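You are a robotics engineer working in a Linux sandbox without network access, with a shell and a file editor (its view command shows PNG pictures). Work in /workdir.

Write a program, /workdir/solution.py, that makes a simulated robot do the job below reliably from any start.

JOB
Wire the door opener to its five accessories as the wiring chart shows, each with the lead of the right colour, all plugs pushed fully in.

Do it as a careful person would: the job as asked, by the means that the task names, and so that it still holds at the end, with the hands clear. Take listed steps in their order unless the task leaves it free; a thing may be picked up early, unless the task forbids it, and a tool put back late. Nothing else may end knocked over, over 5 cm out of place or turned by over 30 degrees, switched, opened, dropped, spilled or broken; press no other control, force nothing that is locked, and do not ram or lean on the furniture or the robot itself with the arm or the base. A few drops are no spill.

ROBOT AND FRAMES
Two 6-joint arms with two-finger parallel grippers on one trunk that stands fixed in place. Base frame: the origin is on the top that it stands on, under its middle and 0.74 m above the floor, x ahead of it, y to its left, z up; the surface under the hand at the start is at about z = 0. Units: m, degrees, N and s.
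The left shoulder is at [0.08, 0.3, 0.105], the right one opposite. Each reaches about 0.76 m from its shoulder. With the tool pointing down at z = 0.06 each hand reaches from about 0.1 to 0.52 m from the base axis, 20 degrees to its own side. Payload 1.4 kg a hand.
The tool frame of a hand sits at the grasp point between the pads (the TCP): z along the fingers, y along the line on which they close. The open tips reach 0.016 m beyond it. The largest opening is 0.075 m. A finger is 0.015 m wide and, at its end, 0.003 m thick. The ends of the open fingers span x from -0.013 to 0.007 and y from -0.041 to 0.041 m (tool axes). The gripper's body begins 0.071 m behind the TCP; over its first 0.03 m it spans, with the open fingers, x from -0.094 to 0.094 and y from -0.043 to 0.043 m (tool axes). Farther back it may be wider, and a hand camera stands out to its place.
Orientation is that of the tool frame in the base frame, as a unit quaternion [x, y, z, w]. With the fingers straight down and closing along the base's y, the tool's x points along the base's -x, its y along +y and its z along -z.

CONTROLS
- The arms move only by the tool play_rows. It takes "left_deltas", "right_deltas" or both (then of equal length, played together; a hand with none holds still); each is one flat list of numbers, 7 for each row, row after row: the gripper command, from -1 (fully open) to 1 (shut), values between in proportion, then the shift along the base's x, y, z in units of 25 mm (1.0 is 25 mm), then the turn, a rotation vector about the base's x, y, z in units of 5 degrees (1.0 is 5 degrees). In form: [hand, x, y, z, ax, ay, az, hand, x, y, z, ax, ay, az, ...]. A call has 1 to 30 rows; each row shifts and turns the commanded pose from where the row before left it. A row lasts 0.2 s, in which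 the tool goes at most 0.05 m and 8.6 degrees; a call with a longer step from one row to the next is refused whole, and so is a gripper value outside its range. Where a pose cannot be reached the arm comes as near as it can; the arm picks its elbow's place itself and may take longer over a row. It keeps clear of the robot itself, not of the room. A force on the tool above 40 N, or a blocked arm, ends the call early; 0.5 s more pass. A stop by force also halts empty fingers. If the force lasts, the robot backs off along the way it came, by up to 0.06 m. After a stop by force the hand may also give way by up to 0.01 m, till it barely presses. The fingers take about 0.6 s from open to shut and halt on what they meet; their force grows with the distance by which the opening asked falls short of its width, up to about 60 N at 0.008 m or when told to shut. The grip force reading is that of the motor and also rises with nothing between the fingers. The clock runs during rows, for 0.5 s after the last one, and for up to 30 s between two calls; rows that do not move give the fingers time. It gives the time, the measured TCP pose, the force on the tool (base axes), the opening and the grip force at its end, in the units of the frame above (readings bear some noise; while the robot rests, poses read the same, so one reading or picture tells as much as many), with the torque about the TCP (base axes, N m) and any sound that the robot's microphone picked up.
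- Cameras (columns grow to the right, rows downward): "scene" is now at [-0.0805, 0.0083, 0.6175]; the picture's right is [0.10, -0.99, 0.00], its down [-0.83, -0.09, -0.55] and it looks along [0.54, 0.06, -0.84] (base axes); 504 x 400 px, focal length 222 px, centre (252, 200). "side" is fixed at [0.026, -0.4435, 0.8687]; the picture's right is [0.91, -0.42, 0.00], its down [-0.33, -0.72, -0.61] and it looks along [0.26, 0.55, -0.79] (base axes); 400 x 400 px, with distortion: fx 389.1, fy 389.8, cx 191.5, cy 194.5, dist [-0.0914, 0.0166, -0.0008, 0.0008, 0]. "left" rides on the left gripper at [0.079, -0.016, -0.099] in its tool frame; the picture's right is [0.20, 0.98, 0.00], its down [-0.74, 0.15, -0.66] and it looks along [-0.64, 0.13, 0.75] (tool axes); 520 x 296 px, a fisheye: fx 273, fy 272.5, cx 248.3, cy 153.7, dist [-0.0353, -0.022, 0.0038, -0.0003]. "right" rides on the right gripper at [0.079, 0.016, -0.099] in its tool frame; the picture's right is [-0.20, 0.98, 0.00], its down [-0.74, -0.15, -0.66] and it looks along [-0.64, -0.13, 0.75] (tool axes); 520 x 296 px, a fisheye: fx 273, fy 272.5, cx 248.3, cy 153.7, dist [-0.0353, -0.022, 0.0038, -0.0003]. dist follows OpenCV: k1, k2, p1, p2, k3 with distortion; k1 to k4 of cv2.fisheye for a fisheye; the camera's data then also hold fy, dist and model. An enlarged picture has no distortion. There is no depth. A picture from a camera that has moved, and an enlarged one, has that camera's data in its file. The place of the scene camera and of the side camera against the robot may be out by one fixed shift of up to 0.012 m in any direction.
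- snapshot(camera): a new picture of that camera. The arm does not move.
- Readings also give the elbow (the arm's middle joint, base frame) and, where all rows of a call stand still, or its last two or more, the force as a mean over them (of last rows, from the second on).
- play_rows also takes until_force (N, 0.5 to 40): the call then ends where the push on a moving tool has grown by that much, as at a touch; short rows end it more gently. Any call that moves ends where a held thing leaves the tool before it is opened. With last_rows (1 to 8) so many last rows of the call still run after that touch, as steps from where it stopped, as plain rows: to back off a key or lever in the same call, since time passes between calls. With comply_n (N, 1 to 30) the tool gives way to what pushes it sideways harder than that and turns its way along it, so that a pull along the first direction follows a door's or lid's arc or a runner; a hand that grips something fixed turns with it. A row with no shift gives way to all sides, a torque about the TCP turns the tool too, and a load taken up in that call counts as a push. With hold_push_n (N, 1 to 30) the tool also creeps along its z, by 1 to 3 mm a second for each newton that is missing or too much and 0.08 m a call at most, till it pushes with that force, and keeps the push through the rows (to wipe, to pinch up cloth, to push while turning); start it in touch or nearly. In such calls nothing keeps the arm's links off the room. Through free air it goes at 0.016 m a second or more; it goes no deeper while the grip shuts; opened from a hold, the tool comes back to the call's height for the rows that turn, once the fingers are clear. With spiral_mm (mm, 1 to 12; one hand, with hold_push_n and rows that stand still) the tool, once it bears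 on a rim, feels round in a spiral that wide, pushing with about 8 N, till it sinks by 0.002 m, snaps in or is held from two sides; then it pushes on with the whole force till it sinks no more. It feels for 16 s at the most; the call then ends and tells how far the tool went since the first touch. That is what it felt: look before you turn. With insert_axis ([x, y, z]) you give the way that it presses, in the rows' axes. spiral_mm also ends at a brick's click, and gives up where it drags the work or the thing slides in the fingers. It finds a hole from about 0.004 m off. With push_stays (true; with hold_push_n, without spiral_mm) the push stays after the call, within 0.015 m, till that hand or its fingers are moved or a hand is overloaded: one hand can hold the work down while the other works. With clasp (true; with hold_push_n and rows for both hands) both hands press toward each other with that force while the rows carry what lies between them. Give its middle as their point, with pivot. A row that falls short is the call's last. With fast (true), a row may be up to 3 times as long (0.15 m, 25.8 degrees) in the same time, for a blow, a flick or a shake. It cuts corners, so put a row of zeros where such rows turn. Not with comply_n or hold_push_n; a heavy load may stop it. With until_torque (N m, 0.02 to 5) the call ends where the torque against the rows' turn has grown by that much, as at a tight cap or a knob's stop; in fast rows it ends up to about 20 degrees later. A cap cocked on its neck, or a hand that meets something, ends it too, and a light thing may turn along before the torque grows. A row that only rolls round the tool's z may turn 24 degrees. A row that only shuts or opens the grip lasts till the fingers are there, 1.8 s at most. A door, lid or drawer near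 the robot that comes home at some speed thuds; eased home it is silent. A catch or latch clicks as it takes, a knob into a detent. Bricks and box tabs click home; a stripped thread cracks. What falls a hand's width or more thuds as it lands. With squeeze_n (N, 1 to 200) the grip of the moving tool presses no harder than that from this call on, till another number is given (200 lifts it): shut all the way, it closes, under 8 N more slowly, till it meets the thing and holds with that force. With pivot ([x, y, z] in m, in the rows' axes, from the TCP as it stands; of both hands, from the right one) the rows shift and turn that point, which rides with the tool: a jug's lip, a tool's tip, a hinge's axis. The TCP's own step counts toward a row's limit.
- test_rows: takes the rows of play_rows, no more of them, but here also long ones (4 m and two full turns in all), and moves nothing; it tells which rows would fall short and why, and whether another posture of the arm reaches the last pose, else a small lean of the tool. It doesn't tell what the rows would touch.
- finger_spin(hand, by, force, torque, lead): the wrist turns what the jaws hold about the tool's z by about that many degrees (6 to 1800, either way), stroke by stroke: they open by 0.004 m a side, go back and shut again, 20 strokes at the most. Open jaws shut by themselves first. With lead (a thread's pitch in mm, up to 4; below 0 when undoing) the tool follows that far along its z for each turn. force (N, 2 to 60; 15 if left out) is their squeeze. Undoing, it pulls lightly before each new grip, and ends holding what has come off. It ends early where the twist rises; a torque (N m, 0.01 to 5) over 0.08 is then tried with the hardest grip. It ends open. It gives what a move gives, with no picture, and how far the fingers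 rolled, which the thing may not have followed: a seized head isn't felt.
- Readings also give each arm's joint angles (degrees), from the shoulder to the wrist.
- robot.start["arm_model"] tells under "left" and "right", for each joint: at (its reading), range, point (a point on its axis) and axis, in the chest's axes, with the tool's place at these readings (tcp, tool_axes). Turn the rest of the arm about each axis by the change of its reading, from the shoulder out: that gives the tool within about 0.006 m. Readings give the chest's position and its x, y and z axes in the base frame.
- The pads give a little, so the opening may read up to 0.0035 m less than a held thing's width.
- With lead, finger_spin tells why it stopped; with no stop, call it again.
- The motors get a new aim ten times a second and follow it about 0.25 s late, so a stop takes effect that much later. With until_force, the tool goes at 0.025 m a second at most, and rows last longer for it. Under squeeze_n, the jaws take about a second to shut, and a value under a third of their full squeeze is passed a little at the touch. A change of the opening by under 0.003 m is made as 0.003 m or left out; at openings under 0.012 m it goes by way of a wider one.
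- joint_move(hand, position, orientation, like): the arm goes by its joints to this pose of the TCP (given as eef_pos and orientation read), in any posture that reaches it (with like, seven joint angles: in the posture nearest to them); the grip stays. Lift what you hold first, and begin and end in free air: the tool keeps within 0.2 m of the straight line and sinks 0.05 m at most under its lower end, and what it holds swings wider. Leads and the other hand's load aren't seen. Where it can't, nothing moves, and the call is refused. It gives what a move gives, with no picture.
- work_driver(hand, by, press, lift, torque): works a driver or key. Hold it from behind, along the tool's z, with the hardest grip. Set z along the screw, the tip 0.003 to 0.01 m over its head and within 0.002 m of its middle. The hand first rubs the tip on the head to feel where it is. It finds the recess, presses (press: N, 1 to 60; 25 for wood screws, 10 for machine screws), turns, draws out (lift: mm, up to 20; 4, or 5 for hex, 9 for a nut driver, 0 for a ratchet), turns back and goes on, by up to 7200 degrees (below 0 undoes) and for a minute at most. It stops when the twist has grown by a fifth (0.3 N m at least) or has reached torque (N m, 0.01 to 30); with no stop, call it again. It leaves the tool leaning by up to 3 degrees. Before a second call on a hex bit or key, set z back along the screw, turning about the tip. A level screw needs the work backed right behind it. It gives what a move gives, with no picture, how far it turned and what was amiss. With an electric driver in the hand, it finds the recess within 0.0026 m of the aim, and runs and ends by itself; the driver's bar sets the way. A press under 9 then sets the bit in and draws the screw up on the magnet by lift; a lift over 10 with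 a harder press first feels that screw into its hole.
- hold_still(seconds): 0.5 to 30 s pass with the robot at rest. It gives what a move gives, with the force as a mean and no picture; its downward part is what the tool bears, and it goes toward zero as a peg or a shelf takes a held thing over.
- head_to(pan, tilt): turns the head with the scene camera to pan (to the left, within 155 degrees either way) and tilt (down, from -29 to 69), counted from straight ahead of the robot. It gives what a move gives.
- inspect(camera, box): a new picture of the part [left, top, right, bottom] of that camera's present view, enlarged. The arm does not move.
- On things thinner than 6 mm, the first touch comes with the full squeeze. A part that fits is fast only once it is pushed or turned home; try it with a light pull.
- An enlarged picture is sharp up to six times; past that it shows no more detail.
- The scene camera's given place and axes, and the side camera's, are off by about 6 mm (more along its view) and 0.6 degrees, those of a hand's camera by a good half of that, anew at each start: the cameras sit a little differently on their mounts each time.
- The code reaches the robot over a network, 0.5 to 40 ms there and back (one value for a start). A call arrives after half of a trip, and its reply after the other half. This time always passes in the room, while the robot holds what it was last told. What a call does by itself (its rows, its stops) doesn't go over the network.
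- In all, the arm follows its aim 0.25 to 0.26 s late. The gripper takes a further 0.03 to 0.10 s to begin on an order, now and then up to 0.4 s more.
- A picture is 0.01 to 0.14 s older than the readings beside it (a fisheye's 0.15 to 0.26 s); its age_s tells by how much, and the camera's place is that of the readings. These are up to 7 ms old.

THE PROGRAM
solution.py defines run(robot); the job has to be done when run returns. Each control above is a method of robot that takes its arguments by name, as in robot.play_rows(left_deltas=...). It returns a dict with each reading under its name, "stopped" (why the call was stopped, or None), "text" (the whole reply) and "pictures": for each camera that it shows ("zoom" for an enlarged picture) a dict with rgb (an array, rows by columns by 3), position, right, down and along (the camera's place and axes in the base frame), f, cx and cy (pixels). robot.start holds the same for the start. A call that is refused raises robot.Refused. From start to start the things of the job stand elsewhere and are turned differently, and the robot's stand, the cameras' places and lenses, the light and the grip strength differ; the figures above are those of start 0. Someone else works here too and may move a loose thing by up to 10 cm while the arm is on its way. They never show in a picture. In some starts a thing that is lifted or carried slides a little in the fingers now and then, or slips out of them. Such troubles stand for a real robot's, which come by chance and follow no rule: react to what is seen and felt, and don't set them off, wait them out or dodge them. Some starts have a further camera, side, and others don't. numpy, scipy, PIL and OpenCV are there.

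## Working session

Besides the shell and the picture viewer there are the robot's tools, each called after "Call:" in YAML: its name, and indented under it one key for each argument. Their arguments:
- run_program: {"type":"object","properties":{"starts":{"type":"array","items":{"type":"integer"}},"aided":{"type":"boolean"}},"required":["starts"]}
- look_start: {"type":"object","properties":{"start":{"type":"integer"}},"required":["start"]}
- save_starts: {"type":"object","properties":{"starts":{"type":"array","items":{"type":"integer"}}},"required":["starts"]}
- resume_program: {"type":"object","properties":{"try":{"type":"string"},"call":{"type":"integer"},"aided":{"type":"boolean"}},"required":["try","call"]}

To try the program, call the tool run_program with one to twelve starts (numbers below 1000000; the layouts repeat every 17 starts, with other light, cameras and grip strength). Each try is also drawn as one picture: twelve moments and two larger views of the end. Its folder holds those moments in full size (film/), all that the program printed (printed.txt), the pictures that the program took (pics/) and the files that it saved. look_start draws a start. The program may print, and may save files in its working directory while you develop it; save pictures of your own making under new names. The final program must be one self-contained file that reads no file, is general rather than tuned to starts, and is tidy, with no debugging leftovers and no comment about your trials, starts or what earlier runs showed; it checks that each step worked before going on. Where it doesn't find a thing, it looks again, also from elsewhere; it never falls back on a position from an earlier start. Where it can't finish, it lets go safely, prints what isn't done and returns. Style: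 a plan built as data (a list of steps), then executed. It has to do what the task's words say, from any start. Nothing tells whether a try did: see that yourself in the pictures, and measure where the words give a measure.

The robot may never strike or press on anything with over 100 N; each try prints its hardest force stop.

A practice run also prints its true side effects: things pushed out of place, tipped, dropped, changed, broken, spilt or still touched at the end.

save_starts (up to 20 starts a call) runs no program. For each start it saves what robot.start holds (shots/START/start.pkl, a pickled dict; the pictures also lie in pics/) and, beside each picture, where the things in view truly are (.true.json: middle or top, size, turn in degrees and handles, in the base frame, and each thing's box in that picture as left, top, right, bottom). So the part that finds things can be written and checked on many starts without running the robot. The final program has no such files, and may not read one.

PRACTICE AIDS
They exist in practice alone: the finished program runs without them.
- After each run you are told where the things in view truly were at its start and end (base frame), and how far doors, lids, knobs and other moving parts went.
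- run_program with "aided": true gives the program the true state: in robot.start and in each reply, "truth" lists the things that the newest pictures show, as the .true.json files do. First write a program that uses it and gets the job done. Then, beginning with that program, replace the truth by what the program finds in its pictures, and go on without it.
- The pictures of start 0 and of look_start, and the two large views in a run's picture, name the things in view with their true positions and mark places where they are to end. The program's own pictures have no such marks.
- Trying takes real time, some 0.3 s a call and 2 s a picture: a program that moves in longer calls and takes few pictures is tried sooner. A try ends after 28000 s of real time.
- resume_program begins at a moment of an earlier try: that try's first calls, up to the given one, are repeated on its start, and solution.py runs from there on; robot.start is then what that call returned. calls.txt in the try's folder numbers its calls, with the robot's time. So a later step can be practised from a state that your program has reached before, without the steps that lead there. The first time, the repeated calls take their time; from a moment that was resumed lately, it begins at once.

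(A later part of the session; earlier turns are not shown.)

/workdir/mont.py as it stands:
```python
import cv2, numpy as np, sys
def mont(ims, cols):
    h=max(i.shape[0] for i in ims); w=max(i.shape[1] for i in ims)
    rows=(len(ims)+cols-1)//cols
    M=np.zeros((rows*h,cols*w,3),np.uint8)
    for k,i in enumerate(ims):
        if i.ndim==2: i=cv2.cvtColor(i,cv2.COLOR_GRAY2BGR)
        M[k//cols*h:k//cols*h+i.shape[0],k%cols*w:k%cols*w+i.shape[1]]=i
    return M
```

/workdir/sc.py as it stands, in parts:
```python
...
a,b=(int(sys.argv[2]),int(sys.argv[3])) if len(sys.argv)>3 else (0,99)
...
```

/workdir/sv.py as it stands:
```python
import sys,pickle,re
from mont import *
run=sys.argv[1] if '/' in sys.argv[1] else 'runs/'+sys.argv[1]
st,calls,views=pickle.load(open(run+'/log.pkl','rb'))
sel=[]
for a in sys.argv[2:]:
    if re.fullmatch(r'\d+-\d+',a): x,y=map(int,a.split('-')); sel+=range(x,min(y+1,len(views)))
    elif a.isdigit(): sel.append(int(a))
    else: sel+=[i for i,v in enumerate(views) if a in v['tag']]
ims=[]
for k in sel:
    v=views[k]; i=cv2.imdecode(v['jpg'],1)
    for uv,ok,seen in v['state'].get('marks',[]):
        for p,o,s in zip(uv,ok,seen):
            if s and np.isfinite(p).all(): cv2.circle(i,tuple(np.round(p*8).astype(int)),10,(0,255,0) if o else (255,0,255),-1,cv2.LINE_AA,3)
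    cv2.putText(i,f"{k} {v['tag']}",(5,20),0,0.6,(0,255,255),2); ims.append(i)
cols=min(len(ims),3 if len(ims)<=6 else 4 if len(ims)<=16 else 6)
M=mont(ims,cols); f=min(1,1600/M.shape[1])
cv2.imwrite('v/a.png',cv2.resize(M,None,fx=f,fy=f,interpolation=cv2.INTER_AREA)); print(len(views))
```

```bash
cd /workdir && for r in 031_start41 031_start50 030_start68; do grep -B22 "^TROUBLE.*turned" runs/$r/notes.txt | grep -v "shift left\|error\|track" | cut -c1-90 | sed 's/  */ /g' | grep "haul\|held\|view\|slid\|TROUBLE\|grip\|ring" | tr '\n' ';' | sed 's/TROUBLE/\nTROUBLE/g; s/haul //g'; echo; echo; done
```

```text
grip 14.00 [-7.0 0.0 19.1] [ 0.0 -0.4 0.0] err [-0.1 0.6 0.1]; [222.7 134.7 44.4] [-1.8 1.3 -2.3] 14.00; [220.4 134.8 54.7] [ 0.5 1.1 -0.6] 14.00; [view 186] lifted white; [221.8 133.9 82.4] [-1.4 0.9 -0.4] 14.00; [237.1 126.5 92.4] [1.2 0.7 3.3] 14.00; [272.8 113.0 96.1] [ 1.1 -0.9 -0.3] 14.00; [310.1 97.7 96.7] [-0.5 -0.8 -0.8] 14.00; [344.9 82.2 95.5] [ 0.4 -0.4 0.5] 14.00; [344.2 83.5 60.0] [ 1.1 -1.7 0.9] 14.00; [view 187] aim port 1; held [-8.0 0.3 18.0] [-0.1 -0.7 0.0] 0.86; ring 1 [3.2 1.1 1.4] 0.75 tip [-30.0 -3.8 -4.9] ; [view 188] aim port 1; slid? 0.52 0.79; held [-14.8 -0.2 23.0] [-0.0 9.8 0.2] 0.79; ring 0 [-1.1 2.5 -2.1] 0.17 tip [ 0.5 -7.4 0.8] ;
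TROUBLE 688 the white plug has turned in the fingers;

grip 13.90 [-9.8 -0.0 18.7] [ 0.0 -2.1 0.0] err [ 1.9 -0.5 1.3]; [335.9 285.4 38.7] [-3.0 -0.1 -1.1] 13.90; [334.7 285.2 49.5] [-1.7 0.1 0.1] 13.90; [view 183] lifted white; [336.6 284.9 77.8] [-1.9 0.3 -1.4] 13.90; [334.8 273.6 88.5] [ 1.6 -0.4 1.3] 13.90; [339.9 247.9 90.1] [ 0.0 1.3 -0.3] 13.90; [343.9 225.4 88.9] [-0.5 -0.3 0.9] 13.90; [347.4 200.7 90.7] [-0.4 0.4 -0.9] 13.90; [344.6 189.6 70.1] [ 4.1 -0.5 2.7] 13.90; [348.4 191.5 55.5] [ 0.3 -2.4 0.3] 13.90; [view 184] aim BEAM RECEIVER; held [-8.5 0.4 19.3] [ 0.3 -2.3 0.4] 0.95; ring 1 [3.9 1.6 0.3] 0.83 tip [-31.1 -3.2 -5.8] ; [view 185] aim BEAM RECEIVER; slid? 0.36 0.96; held [-6.2 0.3 18.7] [0.0 8.1 0.3] 0.96; ring 0 [-0.8 0.7 -2.0] 0.25 tip [-11.5 0.3 -1.2] ;
TROUBLE 680 the white plug has turned in the fingers;

grip 14.20 [-7.1 0.0 20.1] [0.0 0.4 0.0] err [ 0.8 0.2 -0.5]; [247.0 111.9 37.1] [-2.3 0.6 0.3] 14.20; [246.5 112.5 50.3] [-1.9 -0.0 -0.9] 14.20; [view 250] lifted white; [246.8 110.8 79.5] [-0.3 1.7 -0.6] 14.20; [262.2 116.0 92.9] [1.2 1.4 0.3] 14.20; [295.7 129.3 92.0] [ 1.4 -2.0 1.2] 14.20; [330.5 137.1 93.4] [ 0.3 0.0 -0.1] 14.20; [347.3 142.1 76.0] [ 0.4 -0.1 0.1] 14.20; [347.7 142.0 58.2] [0.0 0.0 0.8] 14.20; [view 251] aim port 1; held [-8.3 0.0 19.2] [ 0.1 0.1 -0.2] 0.92; ring 1 [ 3.3 1.2 -0.3] 0.79 tip [-28.8 -6.3 -3.2] ; [view 252] aim port 1; slid? 0.55 0.96; held [-1.6 -0.8 12.7] [-0.1 12.7 0.1] 0.96; ring 0 [-0.7 2.6 -1.4] 0.24 tip [-17.5 -5.6 2.6] ;
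TROUBLE 939 the white plug has turned in the fingers;grip 13.90 [-6.9 -0.0 19.4] [0.0 0.4 0.0] err [ 0.3 -0.3 0.0]; [277.0 119.6 41.3] [-3.5 1.7 -2.9] 13.90; [273.6 119.9 50.9] [-0.1 1.4 -0.5] 13.90; [view 278] lifted white; [275.1 119.0 78.8] [-1.5 0.9 -0.2] 13.90; [287.3 121.2 93.8] [-3.1 1.9 -1.3] 13.90; [303.5 130.8 90.4] [ 2.1 -1.4 2.2] 13.90; [326.2 135.9 92.5] [ 0.7 -0.2 0.2] 13.90; [347.8 141.2 92.1] [0.4 0.8 0.7] 13.90; [346.8 144.5 57.1] [ 1.4 -2.5 1.3] 13.90; [view 279] aim port 1; held [-7.9 -0.1 18.6] [ 0.1 -0.0 -0.2] 0.83; ring 1 [4.9 0.5 1.1] 0.81 tip [-32.1 -2.9 -5.5] ; [view 280] aim port 1; slid? 0.58 0.89; held [-15.1 0.1 27.4] [ 0.1 18.0 -0.1] 0.89; ring 0 [-0.0 0.4 0.0] 0.04 tip [ -2.7 -2.1 -10.0] ;
TROUBLE 1048 the white plug has turned in the fingers;
```

```bash
cd /workdir && python3 sv.py 031_start41 187 188 >/dev/null; cp v/a.png v/t1.png; python3 sv.py 031_start50 184 185 >/dev/null; cp v/a.png v/t2.png; python3 sv.py 030_start68 251 252 >/dev/null; cp v/a.png v/t3.png;  python3 sv.py 030_start68 279 280 >/dev/null; cp v/a.png v/t4.png; python3 sc.py 031_start34 0 2 >/dev/null; cp v/a.png v/t5.png; python3 -c "
import cv2,numpy as np
I=[cv2.resize(cv2.imread('v/t%d.png'%k),(740,370),interpolation=cv2.INTER_AREA) for k in (1,2,3,4)]
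B=cv2.imread('v/t5.png'); B=cv2.resize(B,(1480,B.shape[0]))
cv2.imwrite('v/a.png',np.vstack([np.hstack(I[:2]),np.hstack(I[2:]),B]))"; grep "^scan\|^-- ends\|^-- shift white" runs/031_start34/notes.txt | grep -A0 "white" | cut -c1-150 | sed -n '1,6p;20,26p' | sed 's/\[.B.*\] | white/ white/'
```

```text
scan y/p r/o [] | white [330.3 326.1] 0 [332.5 223.8] 0 | yellow [263.1 144.0] 12 [274.3  42.6] 12 | red [335.2 -86.0] -24 [ 300.8 -182.1] -24 | purpl
-- shift white [330.3 326.1   7.5] left [30.0  0.0] [300.0 362.5   7.5] 0.00 -0.04
scan y/p r/o [] | white [296.9 358.8] 12 [333.5 224.0] 0 | yellow [263.1 144.0] 12 [274.3  42.7] 12 | red [335.2 -86.0] -24 [ 300.8 -182.1] -24 | purp
-- shift white [333.5 224.0   7.5] left [30.0  0.0] [287.5 350.0   7.5] -25.00 -0.33
scan y/p r/o [] | white [302.6 369.8] -36 [281.9 347.4] -12 | yellow [263.1 144.0] 12 [274.2  42.6] 12 | red [335.2 -86.0] -24 [ 300.7 -182.1] -24 | p
--
--
scan o/r  white [302.6 369.8] -36 [281.9 347.4] -12 | yellow | red | p
--
scan o/r  white [302.6 369.8] -36 [281.9 347.4] -12 | yellow | red | p
--
scan p/r o/r  white [302.6 369.8] -36 [281.9 347.4] -12 | ye
--
```

```bash
cd /workdir && cat mk.sh && wc -l src/*.py solution.py && grep -c "#DBG" src/*.py
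```

```text
#!/bin/bash
cd /workdir; cat src/[a-w]_*.py "$@" src/z_dev.py > solution.py; python3 -m py_compile solution.py
   122 src/a_geom.py
   284 src/b_arm.py
   289 src/c_vision.py
   106 src/d_text.py
   286 src/e_bench.py
   945 src/f_job.py
    60 src/x1.py
    83 src/x2.py
   103 src/x3.py
    22 src/x4.py
    22 src/x5.py
    18 src/x6.py
    35 src/x7.py
    41 src/z_dev.py
  2073 solution.py
  4489 total
src/a_geom.py:0
src/b_arm.py:7
src/c_vision.py:2
src/d_text.py:1
src/e_bench.py:3
src/f_job.py:32
src/x1.py:0
src/x2.py:0
src/x3.py:0
src/x4.py:0
src/x5.py:0
src/x6.py:0
src/x7.py:0
src/z_dev.py:0
```

```bash
cd /workdir && cat src/f_job.py
```

```text
# ---------------------------------------------------------------- holding a plug

LEAN = deg(30)                          # keeps the hand's body off the devices
PINCH_DEPTH = 0.0035                    # of the fingertips, below a plug's axis: clear of cables on the table
OPENING, NARROW, RELEASE = 0.03, 0.018, 0.025
HOVER, POISED = 0.055, 0.008            # heights above a grasp from which the hand camera looks

# along: the fingertips' place on the plug; run_up: from how far behind they come
Grasp = collections.namedtuple("Grasp", "lean turn along run_up")
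PLUGGING = Grasp(LEAN, 0.0, -0.0125, 0.016)
PRESSING = Grasp(deg(42), 0.0, -0.0125, 0.016)      # from farther behind: stronger, and clear of a lens hood
SHIFTING = [Grasp(deg(lean), turn, -0.005 * np.cos(turn), 0.016 * (lean == 30))
            for turn in (0.0, np.pi) for lean in (30, 15, 3, -12, -25)]
PINCHING = [Grasp(deg(lean), turn, 0.0, 0.0) for lean in (15, 3, 28, -12, -25) for turn in (0.0, np.pi)]


def hand_hull():
    """Points on the outside of the open hand and its camera, in the tool frame."""
    points = []
    for z in np.arange(0.016, -0.072, -0.008):
        front, rear = max(0.6 * z - 0.018, (z - 0.0135) / 0.42), 0.016 - 0.55 * z
        thickness = max(0.0062 - 0.2 * z, min(0.002 - 0.7 * z, 0.028))
        for x, y in ((front, 0.0), (front / 2, thickness / 2), (0.0, thickness), (rear, 0.0)):
            points += [[x, side * (OPENING / 2 + y), z] for side in (-1, 1)]
    points += itertools.product(np.linspace(-0.094, 0.094, 5), (-0.043, 0, 0.043), (-0.071, -0.101))
    points += itertools.product((0.1,), (-0.035, 0, 0.035), (-0.09, -0.125))
    return np.array(points)


HULL = hand_hull()


def tool_pose(plug, grasp):
    """Where the tool stands when it holds a plug that lies at this pose."""
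    forward = plug.axes[:, 0]
    rise = np.arcsin(forward[2]) * np.cos(grasp.turn)
    tool = rot(UP * (yaw_of(forward) + grasp.turn)) @ leaning(grasp.lean + min(rise, deg(6)))
    return plug.centre + forward * grasp.along - UP * PINCH_DEPTH - tool @ FINGERTIP, tool


def approach(arm, plug, grasp, height):
    """The posture at this height on the way down to a grasp, or None."""
    position, tool = tool_pose(plug, grasp)
    step = UP * height + heading(yaw_of(tool[:, 0])) * grasp.run_up * (height > 0)
    if height > POISED:
        return arm.solve(position + step, tool)
    q = arm.solve(position, tool)
    return None if q is None else arm.shifted(q, step)


class Held:
    """A plug between the fingers: its centre and axes in the tool frame."""

    def __init__(self, arm, colour, plug):
        self.arm, self.colour, self.source = arm, colour, plug
        self.centre = arm.axes.T @ (plug.centre - arm.position) * [1, 0, 1]
        forward = unit(arm.axes.T @ plug.axes[:, 0] * [1, 0, 1])
        sideways = np.array([0.0, np.sign(arm.axes[:, 1] @ plug.axes[:, 1]), 0.0])
        self.axes = np.c_[forward, sideways, np.cross(forward, sideways)]
        self.taken = self.centre, self.axes

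    @property
    def tip(self):
        return self.centre + self.axes[:, 0] * TIP

    def pose(self):
        return Plug(self.arm.position + self.arm.axes @ self.centre, self.arm.axes @ self.axes)

    def tool_for(self, plug):
        """The tool pose that brings the plug to this pose."""
        tool = plug.axes @ self.axes.T
        return plug.centre - tool @ self.centre, tool

    def feel(self):
        if self.arm.gap < 0.0125:
            raise Trouble(f"the {self.colour} plug slipped out of the fingers")

    def check(self, view):
        """Measure where the plug sits in the fingers now: it may have slid."""
        self.feel()
        arm = self.arm
        rate = plug_rate(self.colour, close_up_likeness(view, self.colour, arm.tint))
        hidden = covered(view, arm.finger_solids())
        centre, axes = arm.position + arm.axes @ self.taken[0], arm.axes @ self.taken[1]
        *pose, match = fit_plug(view, centre, axes, rate, [0.0006] * 3 + [0.01, 0.012, 0.01], 0.0015, hidden)
        if match < 0.65:
            *slid, better = max((fit_plug(view, centre + axes @ [ahead, 0, up], axes @ rot([0, pitch, 0]), rate,
                                          [0.003, 0.0006, 0.003, 0.01, 0.1, 0.01], 0.003, hidden)
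                                 for ahead in (0, -0.006, 0.006) for up in (0, -0.004, 0.004)
                                 for pitch in deg([0, -14, 14])), key=lambda fit: fit[2])
            note("   slid?", match, better)  #DBG
            if better > max(match + 0.12, 0.55):
                pose, match = slid, better
                self.taken = arm.axes.T @ (pose[0] - arm.position), arm.axes.T @ pose[1]
        if match < 0.35:
            raise Trouble(f"the {self.colour} plug does not show between the fingers")
        self.centre, self.axes = arm.axes.T @ (pose[0] - arm.position), arm.axes.T @ pose[1]
        note("   held", self.centre * 1000, np.degrees(rotvec(leaning(LEAN) @ self.axes)), match)  #DBG

    def hides(self, view):
        return covered(view, self.arm.finger_solids() + plug_parts(*self.pose())[:2], 0.0008)

    def check_unhooked(self):
        """Make sure that no other cable has come up with the plug."""
        arm, plug = self.arm, self.pose()
        view = arm.look(plug.centre, 0.028)
        top = [[x, y, HALF_WIDTH] for x in np.linspace(-0.012, 0.012, 13) for y in (-0.004, 0, 0.004)]
        uv = view.project(plug.centre + np.array(top) @ plug.axes.T)
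        planes = hsv(sample(view.image, uv)[None], arm.tint)
        own = 180 if self.colour == "white" else hue_distance(planes[0], self.colour)    # a sheen shifts its hue
        foreign = max(np.mean(hue_likeness(planes, colour) * (planes[1] > 0.66 * (colour != "purple"))
                              * (4 * hue_distance(planes[0], colour) < own)) for colour in HUES)
        keep(view, "lifted " + self.colour, tint=arm.tint, pose=tuple(plug))  #DBG
        note("   foreign", float(foreign))  #DBG
        if foreign > 0.1:
            raise Trouble(f"another cable lies across the {self.colour} plug")

    def way(self, poses, step=0.02):
        """The arm's path that takes the plug through these poses, or None."""
        path = self.arm.line([self.tool_for(pose) for pose in poses], step=step)
        return path if path is not None and self.arm.admits(path) else None

    def haul(self, poses, step=0.02):
        """Move the plug through these poses, unless it slips or its cable holds it back."""
        self.arm.tow(self.way(poses, step), self.feel)


# ---------------------------------------------------------------- what the hands do

LOW_CARRY, HIGH_CARRY = 0.035, 0.075    # over the bare table, and over cables that hang from sockets
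REACH = 0.52                            # farther out an arm sags and sticks
GENTLE = (6, 14)                        # N, to get a pin into its hole
ROCKING = [(0, 0), (3.5, 0), (-3.5, 0), (0, 3.5), (0, -3.5)]            # degrees, nose down and leftward
FIRM = [(21, 0, 0)] + [(force, *turn) for force in (25, 30) for turn in ROCKING]
HOME = (26, 0, 0)                       # after the snap, down to the stop
FIRMEST = [(force, *turn) for force in (26, 31, 35) for turn in ROCKING] + [(42, 0, 0), (46, 0, 0)]
NUDGES = [(0, 0), (0, 0), (0, -1.5), (0, 1.5), (1.5, 0), (-1.5, 0)]     # mm, leftward and up


class Hands:
    """Both arms at the bench. Places are given as the head sees them; each arm reckons them a little differently."""

    def __init__(self, robot, bench):
        self.arms = [Arm(robot, side) for side in ("left", "right")]
        self.bench = bench
        self.sighted = {arm: {} for arm in self.arms}   # socket: its pose as that arm reckons it
        self.awkward = []                               # (arm, grasp, where) of each grip that did not come off
        self.held = None

    # ------------------------------------------------ getting about

    def landmark(self, arm, point):
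        """The socket nearest to this point among those that the arm has measured."""
        return min(self.sighted[arm], key=lambda name: distance(self.bench.sockets[name], point))

    def offset(self, arm, point):
        """What to add to a place seen by the head to get it as this arm reckons."""
        if not self.sighted[arm]:
            return np.zeros(3)
        name = self.landmark(arm, point)
        return self.sighted[arm][name].centre - self.bench.sockets[name]

    def reckoned(self, arm, plug):
        return Plug(plug.centre + self.offset(arm, plug.centre), plug.axes)

    def room(self, arm, q):
        """The hand's distance from the devices, the plugs that stand in them and the robot's own feet."""
        position, axes, _ = arm.forward(q)
        hull = position + HULL @ axes.T
        feet = [(other.points[0], 0.045) for other in self.arms] + [(np.zeros(3), 0.03)]
        room = min(distance(hull[:, :2], foot[:2]).min() - radius for foot, radius in feet)
        bench = self.bench
        boxes = [([0, bench.span[0], 0], [0.13, bench.span[1], 0.105])]
        for name, socket in bench.sockets.items():
            along = bench.local(socket)[1]
            if name in bench.standing:
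                boxes.append(([-0.032, along - 0.008, 0.037], [0, along + 0.008, 0.053]))
            if name.startswith("BEAM"):
                boxes.append(([-0.014, along - 0.013, 0.06], [0, along + 0.013, 0.088]))
        low, high = np.array(boxes).transpose(1, 0, 2)[:, :, None]
        local = bench.local(hull - self.offset(arm, position))
        return min(room, np.linalg.norm(over(np.maximum(low - local, local - high)), axis=-1).min())

    def can_take(self, arm, plug, grasp):
        """Whether a hand gets to a plug in this way, with a little to spare near the arm's foot."""
        centre, axes = self.reckoned(arm, plug)
        failed = [where for *way, where in self.awkward if way == [arm, grasp]]
        if distance(centre, arm.points[0]) > REACH or any(distance(where, plug.centre) < 0.02 for where in failed):
            return False
        for spare in (0.007 * unit((arm.points[0] - centre) * [1, 1, 0]) - 0.004 * UP, 0.0):
            postures = []
            for height in (0, POISED, HOVER):
                q = approach(arm, Plug(centre + spare, axes), grasp, height)
                if q is None or arm.margin(q) < deg(2) or self.room(arm, q) < 0.003:
                    return False
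                postures.insert(0, q)
        return self.route(arm, postures) is not None

    def can_move(self, arm, plug, grasp, place):
        """Whether a hand that gets to a plug in this way can also carry it to that place."""
        if not self.can_take(arm, place, grasp):
            return False
        ends = [tool_pose(self.reckoned(arm, pose), grasp) for pose in (plug, place)]
        path = arm.line([(position + UP * LOW_CARRY, tool) for position, tool in ends], arm.solve(*ends[0]))
        return path is not None and min(map(arm.margin, path)) > deg(4) and self.route(arm, path) is not None

    def can_draw(self, arm, colour, spot, grasp, way):
        """Whether a hand can pinch a cable here and go along this way without catching one that is plugged in."""
        position, tool = tool_pose(Plug(spot.centre * [1, 1, 0], spot.axes), grasp)
        swept = position + HULL @ tool.T + np.linspace(0, way, 15)[:, None]
        low = swept[swept[..., 2] < self.bench.sag(swept) + 0.01]
        return (self.bench.gap_to(self.bench.tethered(colour), low).min() > 0.006
                and all(self.can_take(arm, Plug(spot.centre + step, spot.axes), grasp) for step in (0, way)))

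    def can_serve(self, arm, name):
        seat = Plug(self.bench.seat(name), self.bench.axes)
        return distance(seat.centre, arm.points[0]) < REACH and arm.solve(*tool_pose(seat, PLUGGING)) is not None

    def nearest(self, point):
        return sorted(self.arms, key=lambda arm: distance(point, arm.points[0]))

    def server(self, plug, name):
        """The arm best placed to bring a plug from this pose straight to a socket, or None."""
        arms = self.nearest((2 * self.bench.sockets[name] + plug.centre) / 3)
        return next((arm for arm in arms if self.can_serve(arm, name) and self.can_take(arm, plug, PLUGGING)), None)

    def route(self, arm, goals):
        """A path for an empty hand to these postures, high enough to clear everything, or None."""
        spare = min(0.015, *(self.room(arm, q) for q in [arm.q] + goals)) - 0.004
        for height in (0.11, 0.135, 0.16, 0.2, 0.25):
            up, down = ([arm.raised(q, level) for level in (0.07, height)] for q in (arm.q, goals[0]))
            path = arm.between(up + down[::-1] + goals, 0.035)
            if (all(arm.forward(q)[0][2] > 0.08 for q in np.linspace(up[1], down[1], 12))
                    and all(self.room(arm, q) > spare for q in path) and arm.admits(path)):
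                return path
        return None

    def travel(self, arm, goal):
        if goal is None:
            raise Trouble(f"out of the {arm.side} arm's reach")
        for other in self.arms:
            if other is not arm:
                self.park(other)
        if arm.parked:      # a stop of either arm shifts the aims of both
            arm.jump(PARKED)
        arm.move(self.route(arm, [goal]))

    def park(self, arm):
        if not arm.parked:
            if self.route(arm, [PARKED]) is None:   # folded up tight: first unfold a little
                arm.move(arm.between([arm.shifted(arm.q, heading(-arm.outward * arm.q[0]) * 0.02 + UP * 0.02)], 0.01))
            arm.move(self.route(arm, [PARKED]))

    # ------------------------------------------------ getting ready

    def ready(self, arm):
        """Find the hand camera's true place from the fingertips, then swing out of the head's view."""
        arm.fingers(0.04, 0)
        arm.move(arm.between([RAISED], 0.035), 0)
        arm.jump(RAISED)
        for turn in (-28, -42, -16, -55):
            arm.move(arm.between([deg([turn, 0, 100, 78, 90, 0])], 0.035))
            middle = arm.position + arm.axes @ FINGERTIP
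            view = arm.look(middle, 0.035)
            expected = middle + np.outer([-1, 1], arm.axes[:, 1]) * (arm.gap / 2 + 0.0015)
            found = find_fingertips(view, expected, arm.axes[:, 2])
            keep(view, "tips")  #DBG
            if found is not None:
                break
        arm.move(arm.between([PARKED], 0.035), 0)
        if found is None:
            raise Trouble(f"could not make out the {arm.side} fingertips")
        tool = view.axes @ arm.camera_axes.T
        arm.camera_at = arm.camera_at + tool.T @ (middle - found)
        note("mount", arm.side, tool.T @ (middle - found) * 1000)  #DBG
        tint = np.median(view.image[:view.size[1] // 3].reshape(-1, 3), 0)
        arm.tint = tint / tint.mean()

    def take_bearings(self, arm, near):
        """Tie an arm's reckoning to the head's at an accessory's socket, which has no look-alike beside it."""
        if not self.sighted[arm]:
< truncated lines 284-680 >
...n above[lead]]

    def covered(self, end):
        """Whether another cable is in the way of gripping this plug, or of bringing it to its socket."""
        bench, lead, (centre, axes) = self.bench, end.lead, end.plug
        trapping, margin = self.overhead(lead), 0.012
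        if end.mate_socket in bench.standing:   # its own cable then arches over the others, and needs less room
            trapping, margin = [other for other in trapping if bench.apart(lead, other)], 0.0
        body = centre + np.outer([-0.014, -0.008, -0.002], axes[:, 0])
        return (bench.under_arch(trapping, centre, margin) or bench.gap_to(bench.others(lead), body).min() < 0.002
                or bench.gap_to(bench.tethered(lead.colour), body).min() < 0.013)

    def hemmed_in(self, end):
        """Whether another plug lies where a finger would have to go."""
        centre, axes = end.plug
        fingers = centre + np.array(list(itertools.product((-0.016, -0.004), (-0.014, 0.014), [0]))) @ axes.T
        return any(distance(fingers, plug.centre + plug.axes[:, 0] * along).min() < 0.011
                   for plugs in self.bench.loose.values() for plug in plugs if plug is not end.plug
                   for along in (-0.012, 0, 0.007))

    def lies_free(self, end):
        return not (self.covered(end) or self.hemmed_in(end))

    def handiness(self, end, points):
        """How far a plug at these points is from being ready for its socket."""
        return (0.4 * distance(points, self.bench.seat(end.socket))
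                + self.strain(end, points, self.bench.seat(end.mate_socket))
                + 3 * self.strain(end, points, end.mate + [0, 0.02 * end.side, 0]))

    def rate(self, end, places):
        """For each of these places for a plug: its drawbacks, and whether the plug would lie free there."""
        bench = self.bench
        points = np.array([place.centre for place in places])
        forward = np.array([place.axes[:, 0] for place in places])
        footprint = points[:, None] + forward[:, None] * np.array([[0.022], [0], [-0.02], [-0.04]])
        crossed = {other: bench.gap_to([other], courses(points, end.mate)).min(1) < 0.004
                   for other in bench.others(end.lead) if other not in self.hanging()}
        costs = (self.handiness(end, points) + 0.3 * distance(points, end.plug.centre) + 0.07 * (1 - forward[:, 0])
                 + 5 * over(0.028 - bench.gap_to(bench.others(end.lead), footprint).min(1))
                 + sum(0.1 * (distance(points, tried) < 0.03) for tried in self.laid[end.socket])
                 + sum(crossed[other] * (0.1 if other in self.before(end.lead) else 0.02) for other in crossed))
        free = (bench.on_open_table(points, 0.065) & (distance(points, end.mate) < CABLE_LENGTH - 0.04)
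                & ~bench.under_arch(self.before(end.lead), points, ARCH_MARGIN + 0.012))
        if self.lead in crossed:    # nothing is laid on the lead whose turn it is
            free &= ~crossed[self.lead] & (bench.gap_to([self.lead], footprint).min(1) > 0.015)
        return costs, free

    def best_move(self, end):
        """The best way to lay this plug somewhere free and handy: (gain, arm, grasp, place), or None."""
        hands = self.hands
        if self.bench.under_arch(self.overhead(end.lead), end.plug.centre, 0):
            return None     # lifted out of a loop, it would wind its cable round it
        places = [Plug(point, axes) for axes in (np.eye(3), rot(UP * deg(25) * end.side)) for point in PLACES]
        costs, free = self.rate(end, places)
        ways = [(arm, grasp) for grasp in SHIFTING for arm in hands.nearest(end.plug.centre)
                if hands.can_take(arm, end.plug, grasp)]
        ways.sort(key=lambda way: distance(way[0].points[0], end.plug.centre) > 0.45)
        for index in [index for index in np.argsort(costs) if free[index]][:600 * bool(ways)]:
            place = places[index]
            sprung = Plug(place.centre, rot(UP * SPRING * end.side))
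            if hands.server(place, end.socket) and hands.server(sprung, end.socket):
                for arm, grasp in ways:
                    if hands.can_move(arm, end.plug, grasp, place):
                        gain = self.handiness(end, end.plug.centre) - self.handiness(end, place.centre)
                        return gain, arm, grasp, place
        return None

    @contextlib.contextmanager
    def holding(self, arm, end, grasp):
        """Pick a plug up to carry it somewhere, and keep count of how often that goes wrong."""
        self.up_to_date = False
        self.fumbled[end.socket] += 1
        self.hands.take(arm, end.lead.colour, end.plug, grasp)
        self.hands.lift()
        if self.fumbled[end.socket] <= ATTEMPTS:
            self.hands.held.check_unhooked()
        yield
        self.fumbled[end.socket] = 0

    def shift(self, ends, least_gain=-np.inf):
        """Lay one of these plugs in a better place. False if there is no such move."""
        moves = [(*move, end) for move, end in zip(map(self.best_move, ends), ends) if move and move[0] > least_gain]
        if not moves:
            return False
        gain, arm, grasp, place, end = max(moves, key=lambda move: move[0])
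        note("-- shift", end.lead.colour, end.plug.centre * 1000, arm.side, np.degrees(np.array(grasp[:2])), place.centre * 1000, np.degrees(yaw_of(place.axes[:, 0])), gain)  #DBG
        self.laid[end.socket].append(place.centre)
        with self.holding(arm, end, grasp):
            self.hands.lay_down(place)
        return True

    def draw(self, end):
        """Draw a plug by its cable to where it lies free. False if no hand gets to the cable."""
        bench, hands = self.bench, self.hands
        pulls = [(spot, way) for spot in bench.trace(end.lead.colour, end.plug)[2:] for way in DRAWS
                 if way @ spot.axes[:, 0] < 0.01 and unit(end.plug.centre - spot.centre) @ spot.axes[:, 0] > 0.75]
        if end.mate_socket in bench.standing:   # neither pinch the stretch that hangs from that socket nor pull it taut
            hanging = (end.mate - np.outer(np.linspace(0, 0.1, 8), bench.axes[:, 0])) * [1, 1, 0]
            pulls = [(spot, way) for spot, way in pulls if distance(hanging, spot.centre).min() > 0.025
                     and distance(spot.centre + way, end.mate) + 1.2 * distance(spot.centre, end.plug.centre)
                     < CABLE_LENGTH - 0.03]
        if not pulls:
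            return False
        paths = np.array([np.linspace(spot.centre, spot.centre + way, 15) for spot, way in pulls])
        trails = trailed(end.plug.centre, paths)
        places = [Plug(trail[-1], rot(UP * yaw_of(trail[-1] - path[-1]))) for trail, path in zip(trails, paths)]
        costs, free = self.rate(end, places)
        costs += (0.1 * ~free + 0.3 * bench.under_arch(self.before(end.lead), trails[:, -1], 0.012)
                  + distance(paths[:, 0], end.plug.centre) + 10 * over(0.025 - distance(trails[:, -1], end.plug.centre))
                  + 3 * over(0.04 - end.side * (paths[:, -1] - end.mate)[:, 1])
                  + 10 * over(0.02 - bench.gap_to(bench.others(end.lead), trails)).mean(1)
                  + 2000 * over(0.018 - bench.gap_to(bench.others(end.lead), paths[:, 0])) ** 2
                  + sum(0.15 * (distance(paths[:, 0], where) < 0.025) for *_, where in hands.awkward))
        useful = (distance(trails[:, -1], end.plug.centre) > 0.012) & (
            bench.gap_to(bench.tethered(end.lead.colour), paths).min(1) > 0.012)
        for index in [index for index in np.argsort(costs) if useful[index]][:400]:
            spot, way = pulls[index]
            for grasp, arm in itertools.product(PINCHING, hands.nearest(spot.centre)):
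                if hands.can_draw(arm, end.lead.colour, spot, grasp, way):
                    note("-- draw", end.lead.colour, end.plug.centre * 1000, arm.side, np.degrees(np.array(grasp[:2])), spot.centre * 1000, way * 1000, places[index].centre * 1000, costs[index], free[index])  #DBG
                    self.up_to_date = False
                    self.laid[end.socket].append(places[index].centre)
                    hands.draw_by_cable(arm, spot, grasp, way, 0.008 if self.covered(end) else 0.04)
                    return True
        return False

    def make_room(self):
        """Move the plugs of the leads still to come from where this one is going to hang, as far as they lie free."""
        for _ in range(MOVES):
            self.look_over([])
            buried = [end for lead in self.later if not self.held_down(lead) for end in self.loose_ends(lead)
                      if self.bench.under_arch([self.lead], end.plug.centre, ARCH_MARGIN) and self.lies_free(end)]
            if self.done(self.lead) == 2 or not self.shift(buried):
                return

    # ------------------------------------------------ plugging in

    def plug_in(self, count):
        """Go on until `count` ends of the lead are home."""
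        bench, lead = self.bench, self.lead
        for move in itertools.count():
            self.look_over([lead])
            half_in = sorted(bench.standing & set(lead.sockets) - self.seated)
            ends = self.loose_ends(lead)
            if self.done(lead) >= count:
                return
            if move == MOVES:
                raise Trouble(f"could not lay the {lead.colour} lead ready")
            if half_in:
                self.finish(lead, half_in[0])
            elif not ends:
                raise Trouble(f"could not find a loose {lead.colour} plug")
            elif not self.advance(ends, move):
                raise Trouble(f"neither hand gets to the {lead.colour} plug or its cable")

    def advance(self, ends, move):
        """Make the first possible move of these: free a plug, bring the lead nearer, plug it in, fetch it in reach."""
        def drag(end):
            seat = self.bench.seat(end.socket)
            return sum(self.strain(mate, mate.plug.centre, seat) for mate in ends if mate is not end)

        def drawbacks(end):
            return (drag(end) + 0.02 * (not self.lies_free(end)) + 0.01 * (not self.hands.server(end.plug, end.socket))
                    + 0.001 * distance(end.mate, self.bench.seat(end.socket)))

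        free = [end for end in ends if self.lies_free(end)]
        end = min(ends, key=drawbacks)
        note("-- ends", *[x for e in ends for x in (e.socket, drag(e), bool(self.covered(e)), self.hemmed_in(e))])  #DBG
        stuck = move == 0 and self.fumbled[end.socket] % 3 == 2
        return (move < 3 and any(self.draw(e) for e in ends if not self.lies_free(e))
                or stuck and (self.draw(end) or self.shift([end]))
                or move < 5 and drag(end) > 0.03 and self.shift(free, 0.015)
                or self.connect(end) or self.shift([end]) or self.draw(end))

    def connect(self, end):
        """Take a plug to its socket and push it home. False if no hand can do so from where it lies."""
        hands = self.hands
        arm = hands.server(end.plug, end.socket)
        if arm is None:
            return False
        note("-- connect", end.lead.colour, end.socket, arm.side)  #DBG
        hands.sight(arm, end.socket)
        with self.holding(arm, end, PLUGGING):
            hands.bring_before(end.socket)
        arm.snapped = False
        hands.enter(end.socket)
        if hands.press(end.socket, FIRM):
            self.seated.add(end.socket)
        elif not arm.holds_fast():
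            raise Trouble(f"the plug does not hold in {end.socket}")
        hands.let_go(arm)
        return True

    def finish(self, lead, name):
        """Push home a plug that stands in its socket but has not snapped in."""
        hands, bench = self.hands, self.bench
        arm = hands.nearest(bench.sockets[name])[0]
        note("-- finish", name)  #DBG
        if self.pressed[name] >= ATTEMPTS:
            raise Trouble(f"the plug was not heard to snap home in {name}")
        self.up_to_date, arm.snapped = False, False
        hands.take(arm, lead.colour, Plug(bench.seat(name) - bench.axes[:, 0] * 0.004, bench.axes), PRESSING)
        heard = hands.press(name, FIRM if name in self.loosened and not self.pressed[name] else FIRMEST)
        self.pressed[name] = 0 if heard else self.pressed[name] + 1
        if heard or name in self.loosened:      # a plug that was at its stop after all makes no sound
            self.seated.add(name)
        hands.let_go(arm)

    def check_seating(self):
        """Look closely at the plugs that have snapped in: a tug at a cable may have drawn one out again."""
        self.look_over(self.bench.leads)
        self.loosened = {name for name, protrusion in self.bench.protrusions(self.seated).items()
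                         if protrusion > (0.0025 if self.pressed[name] else 0.0013)}
        self.seated -= self.loosened

    # ------------------------------------------------ the plan

    def preparation(self):
        steps = [Step(f"get the {arm.side} arm ready", self.hands.ready, (arm,)) for arm in self.hands.arms]
        return steps + [Step("read the chart and find the sockets", self.survey)]

    def wiring(self):
        """The steps for all the leads that are not yet in at both ends."""
        self.look_over(self.bench.leads)
        self.later = [lead for lead in self.bench.leads if self.done(lead) < 2]
        one_lead = [Step("choose the next lead", self.choose_lead),
                    Step("make room for a lead", self.make_room),
                    Step("plug in a lead's one end", self.plug_in, (1,)),
                    Step("make room for a lead", self.make_room),
                    Step("plug in a lead's other end", self.plug_in, (2,))]
        return len(self.later) * one_lead + [Step("check that the plugs are fully in", self.check_seating)]

    def left_to_do(self):
        return [f"the {lead.colour} lead is not plugged fully into {name}"
                for lead in self.bench.leads for name in lead.sockets if name not in self.seated]


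def execute(job, plan):
    """Carry out the steps; one that fails is tried again. Gives those that did not work out."""
    failed = []
    for title, action, arguments in plan:
        for _ in range(ATTEMPTS):
            note("==", title, REC.time)  #DBG
            try:
                action(*arguments)
                break
            except (Trouble, job.bench.robot.Refused, np.linalg.LinAlgError) as trouble:
                reason = trouble
                note("TROUBLE", int(REC.time), trouble)  #DBG
                job.hands.withdraw()
        else:
            failed.append(f"could not {title}: {reason}")
    return failed


def run(robot):
    job = Job(robot)
    failed = execute(job, job.preparation())
    if not failed:
        for _ in range(ROUNDS):
            failed = execute(job, job.wiring())
            if not job.left_to_do():
                return
    job.hands.withdraw()
    for line in failed + job.left_to_do():
        print("Not done:", line)
```

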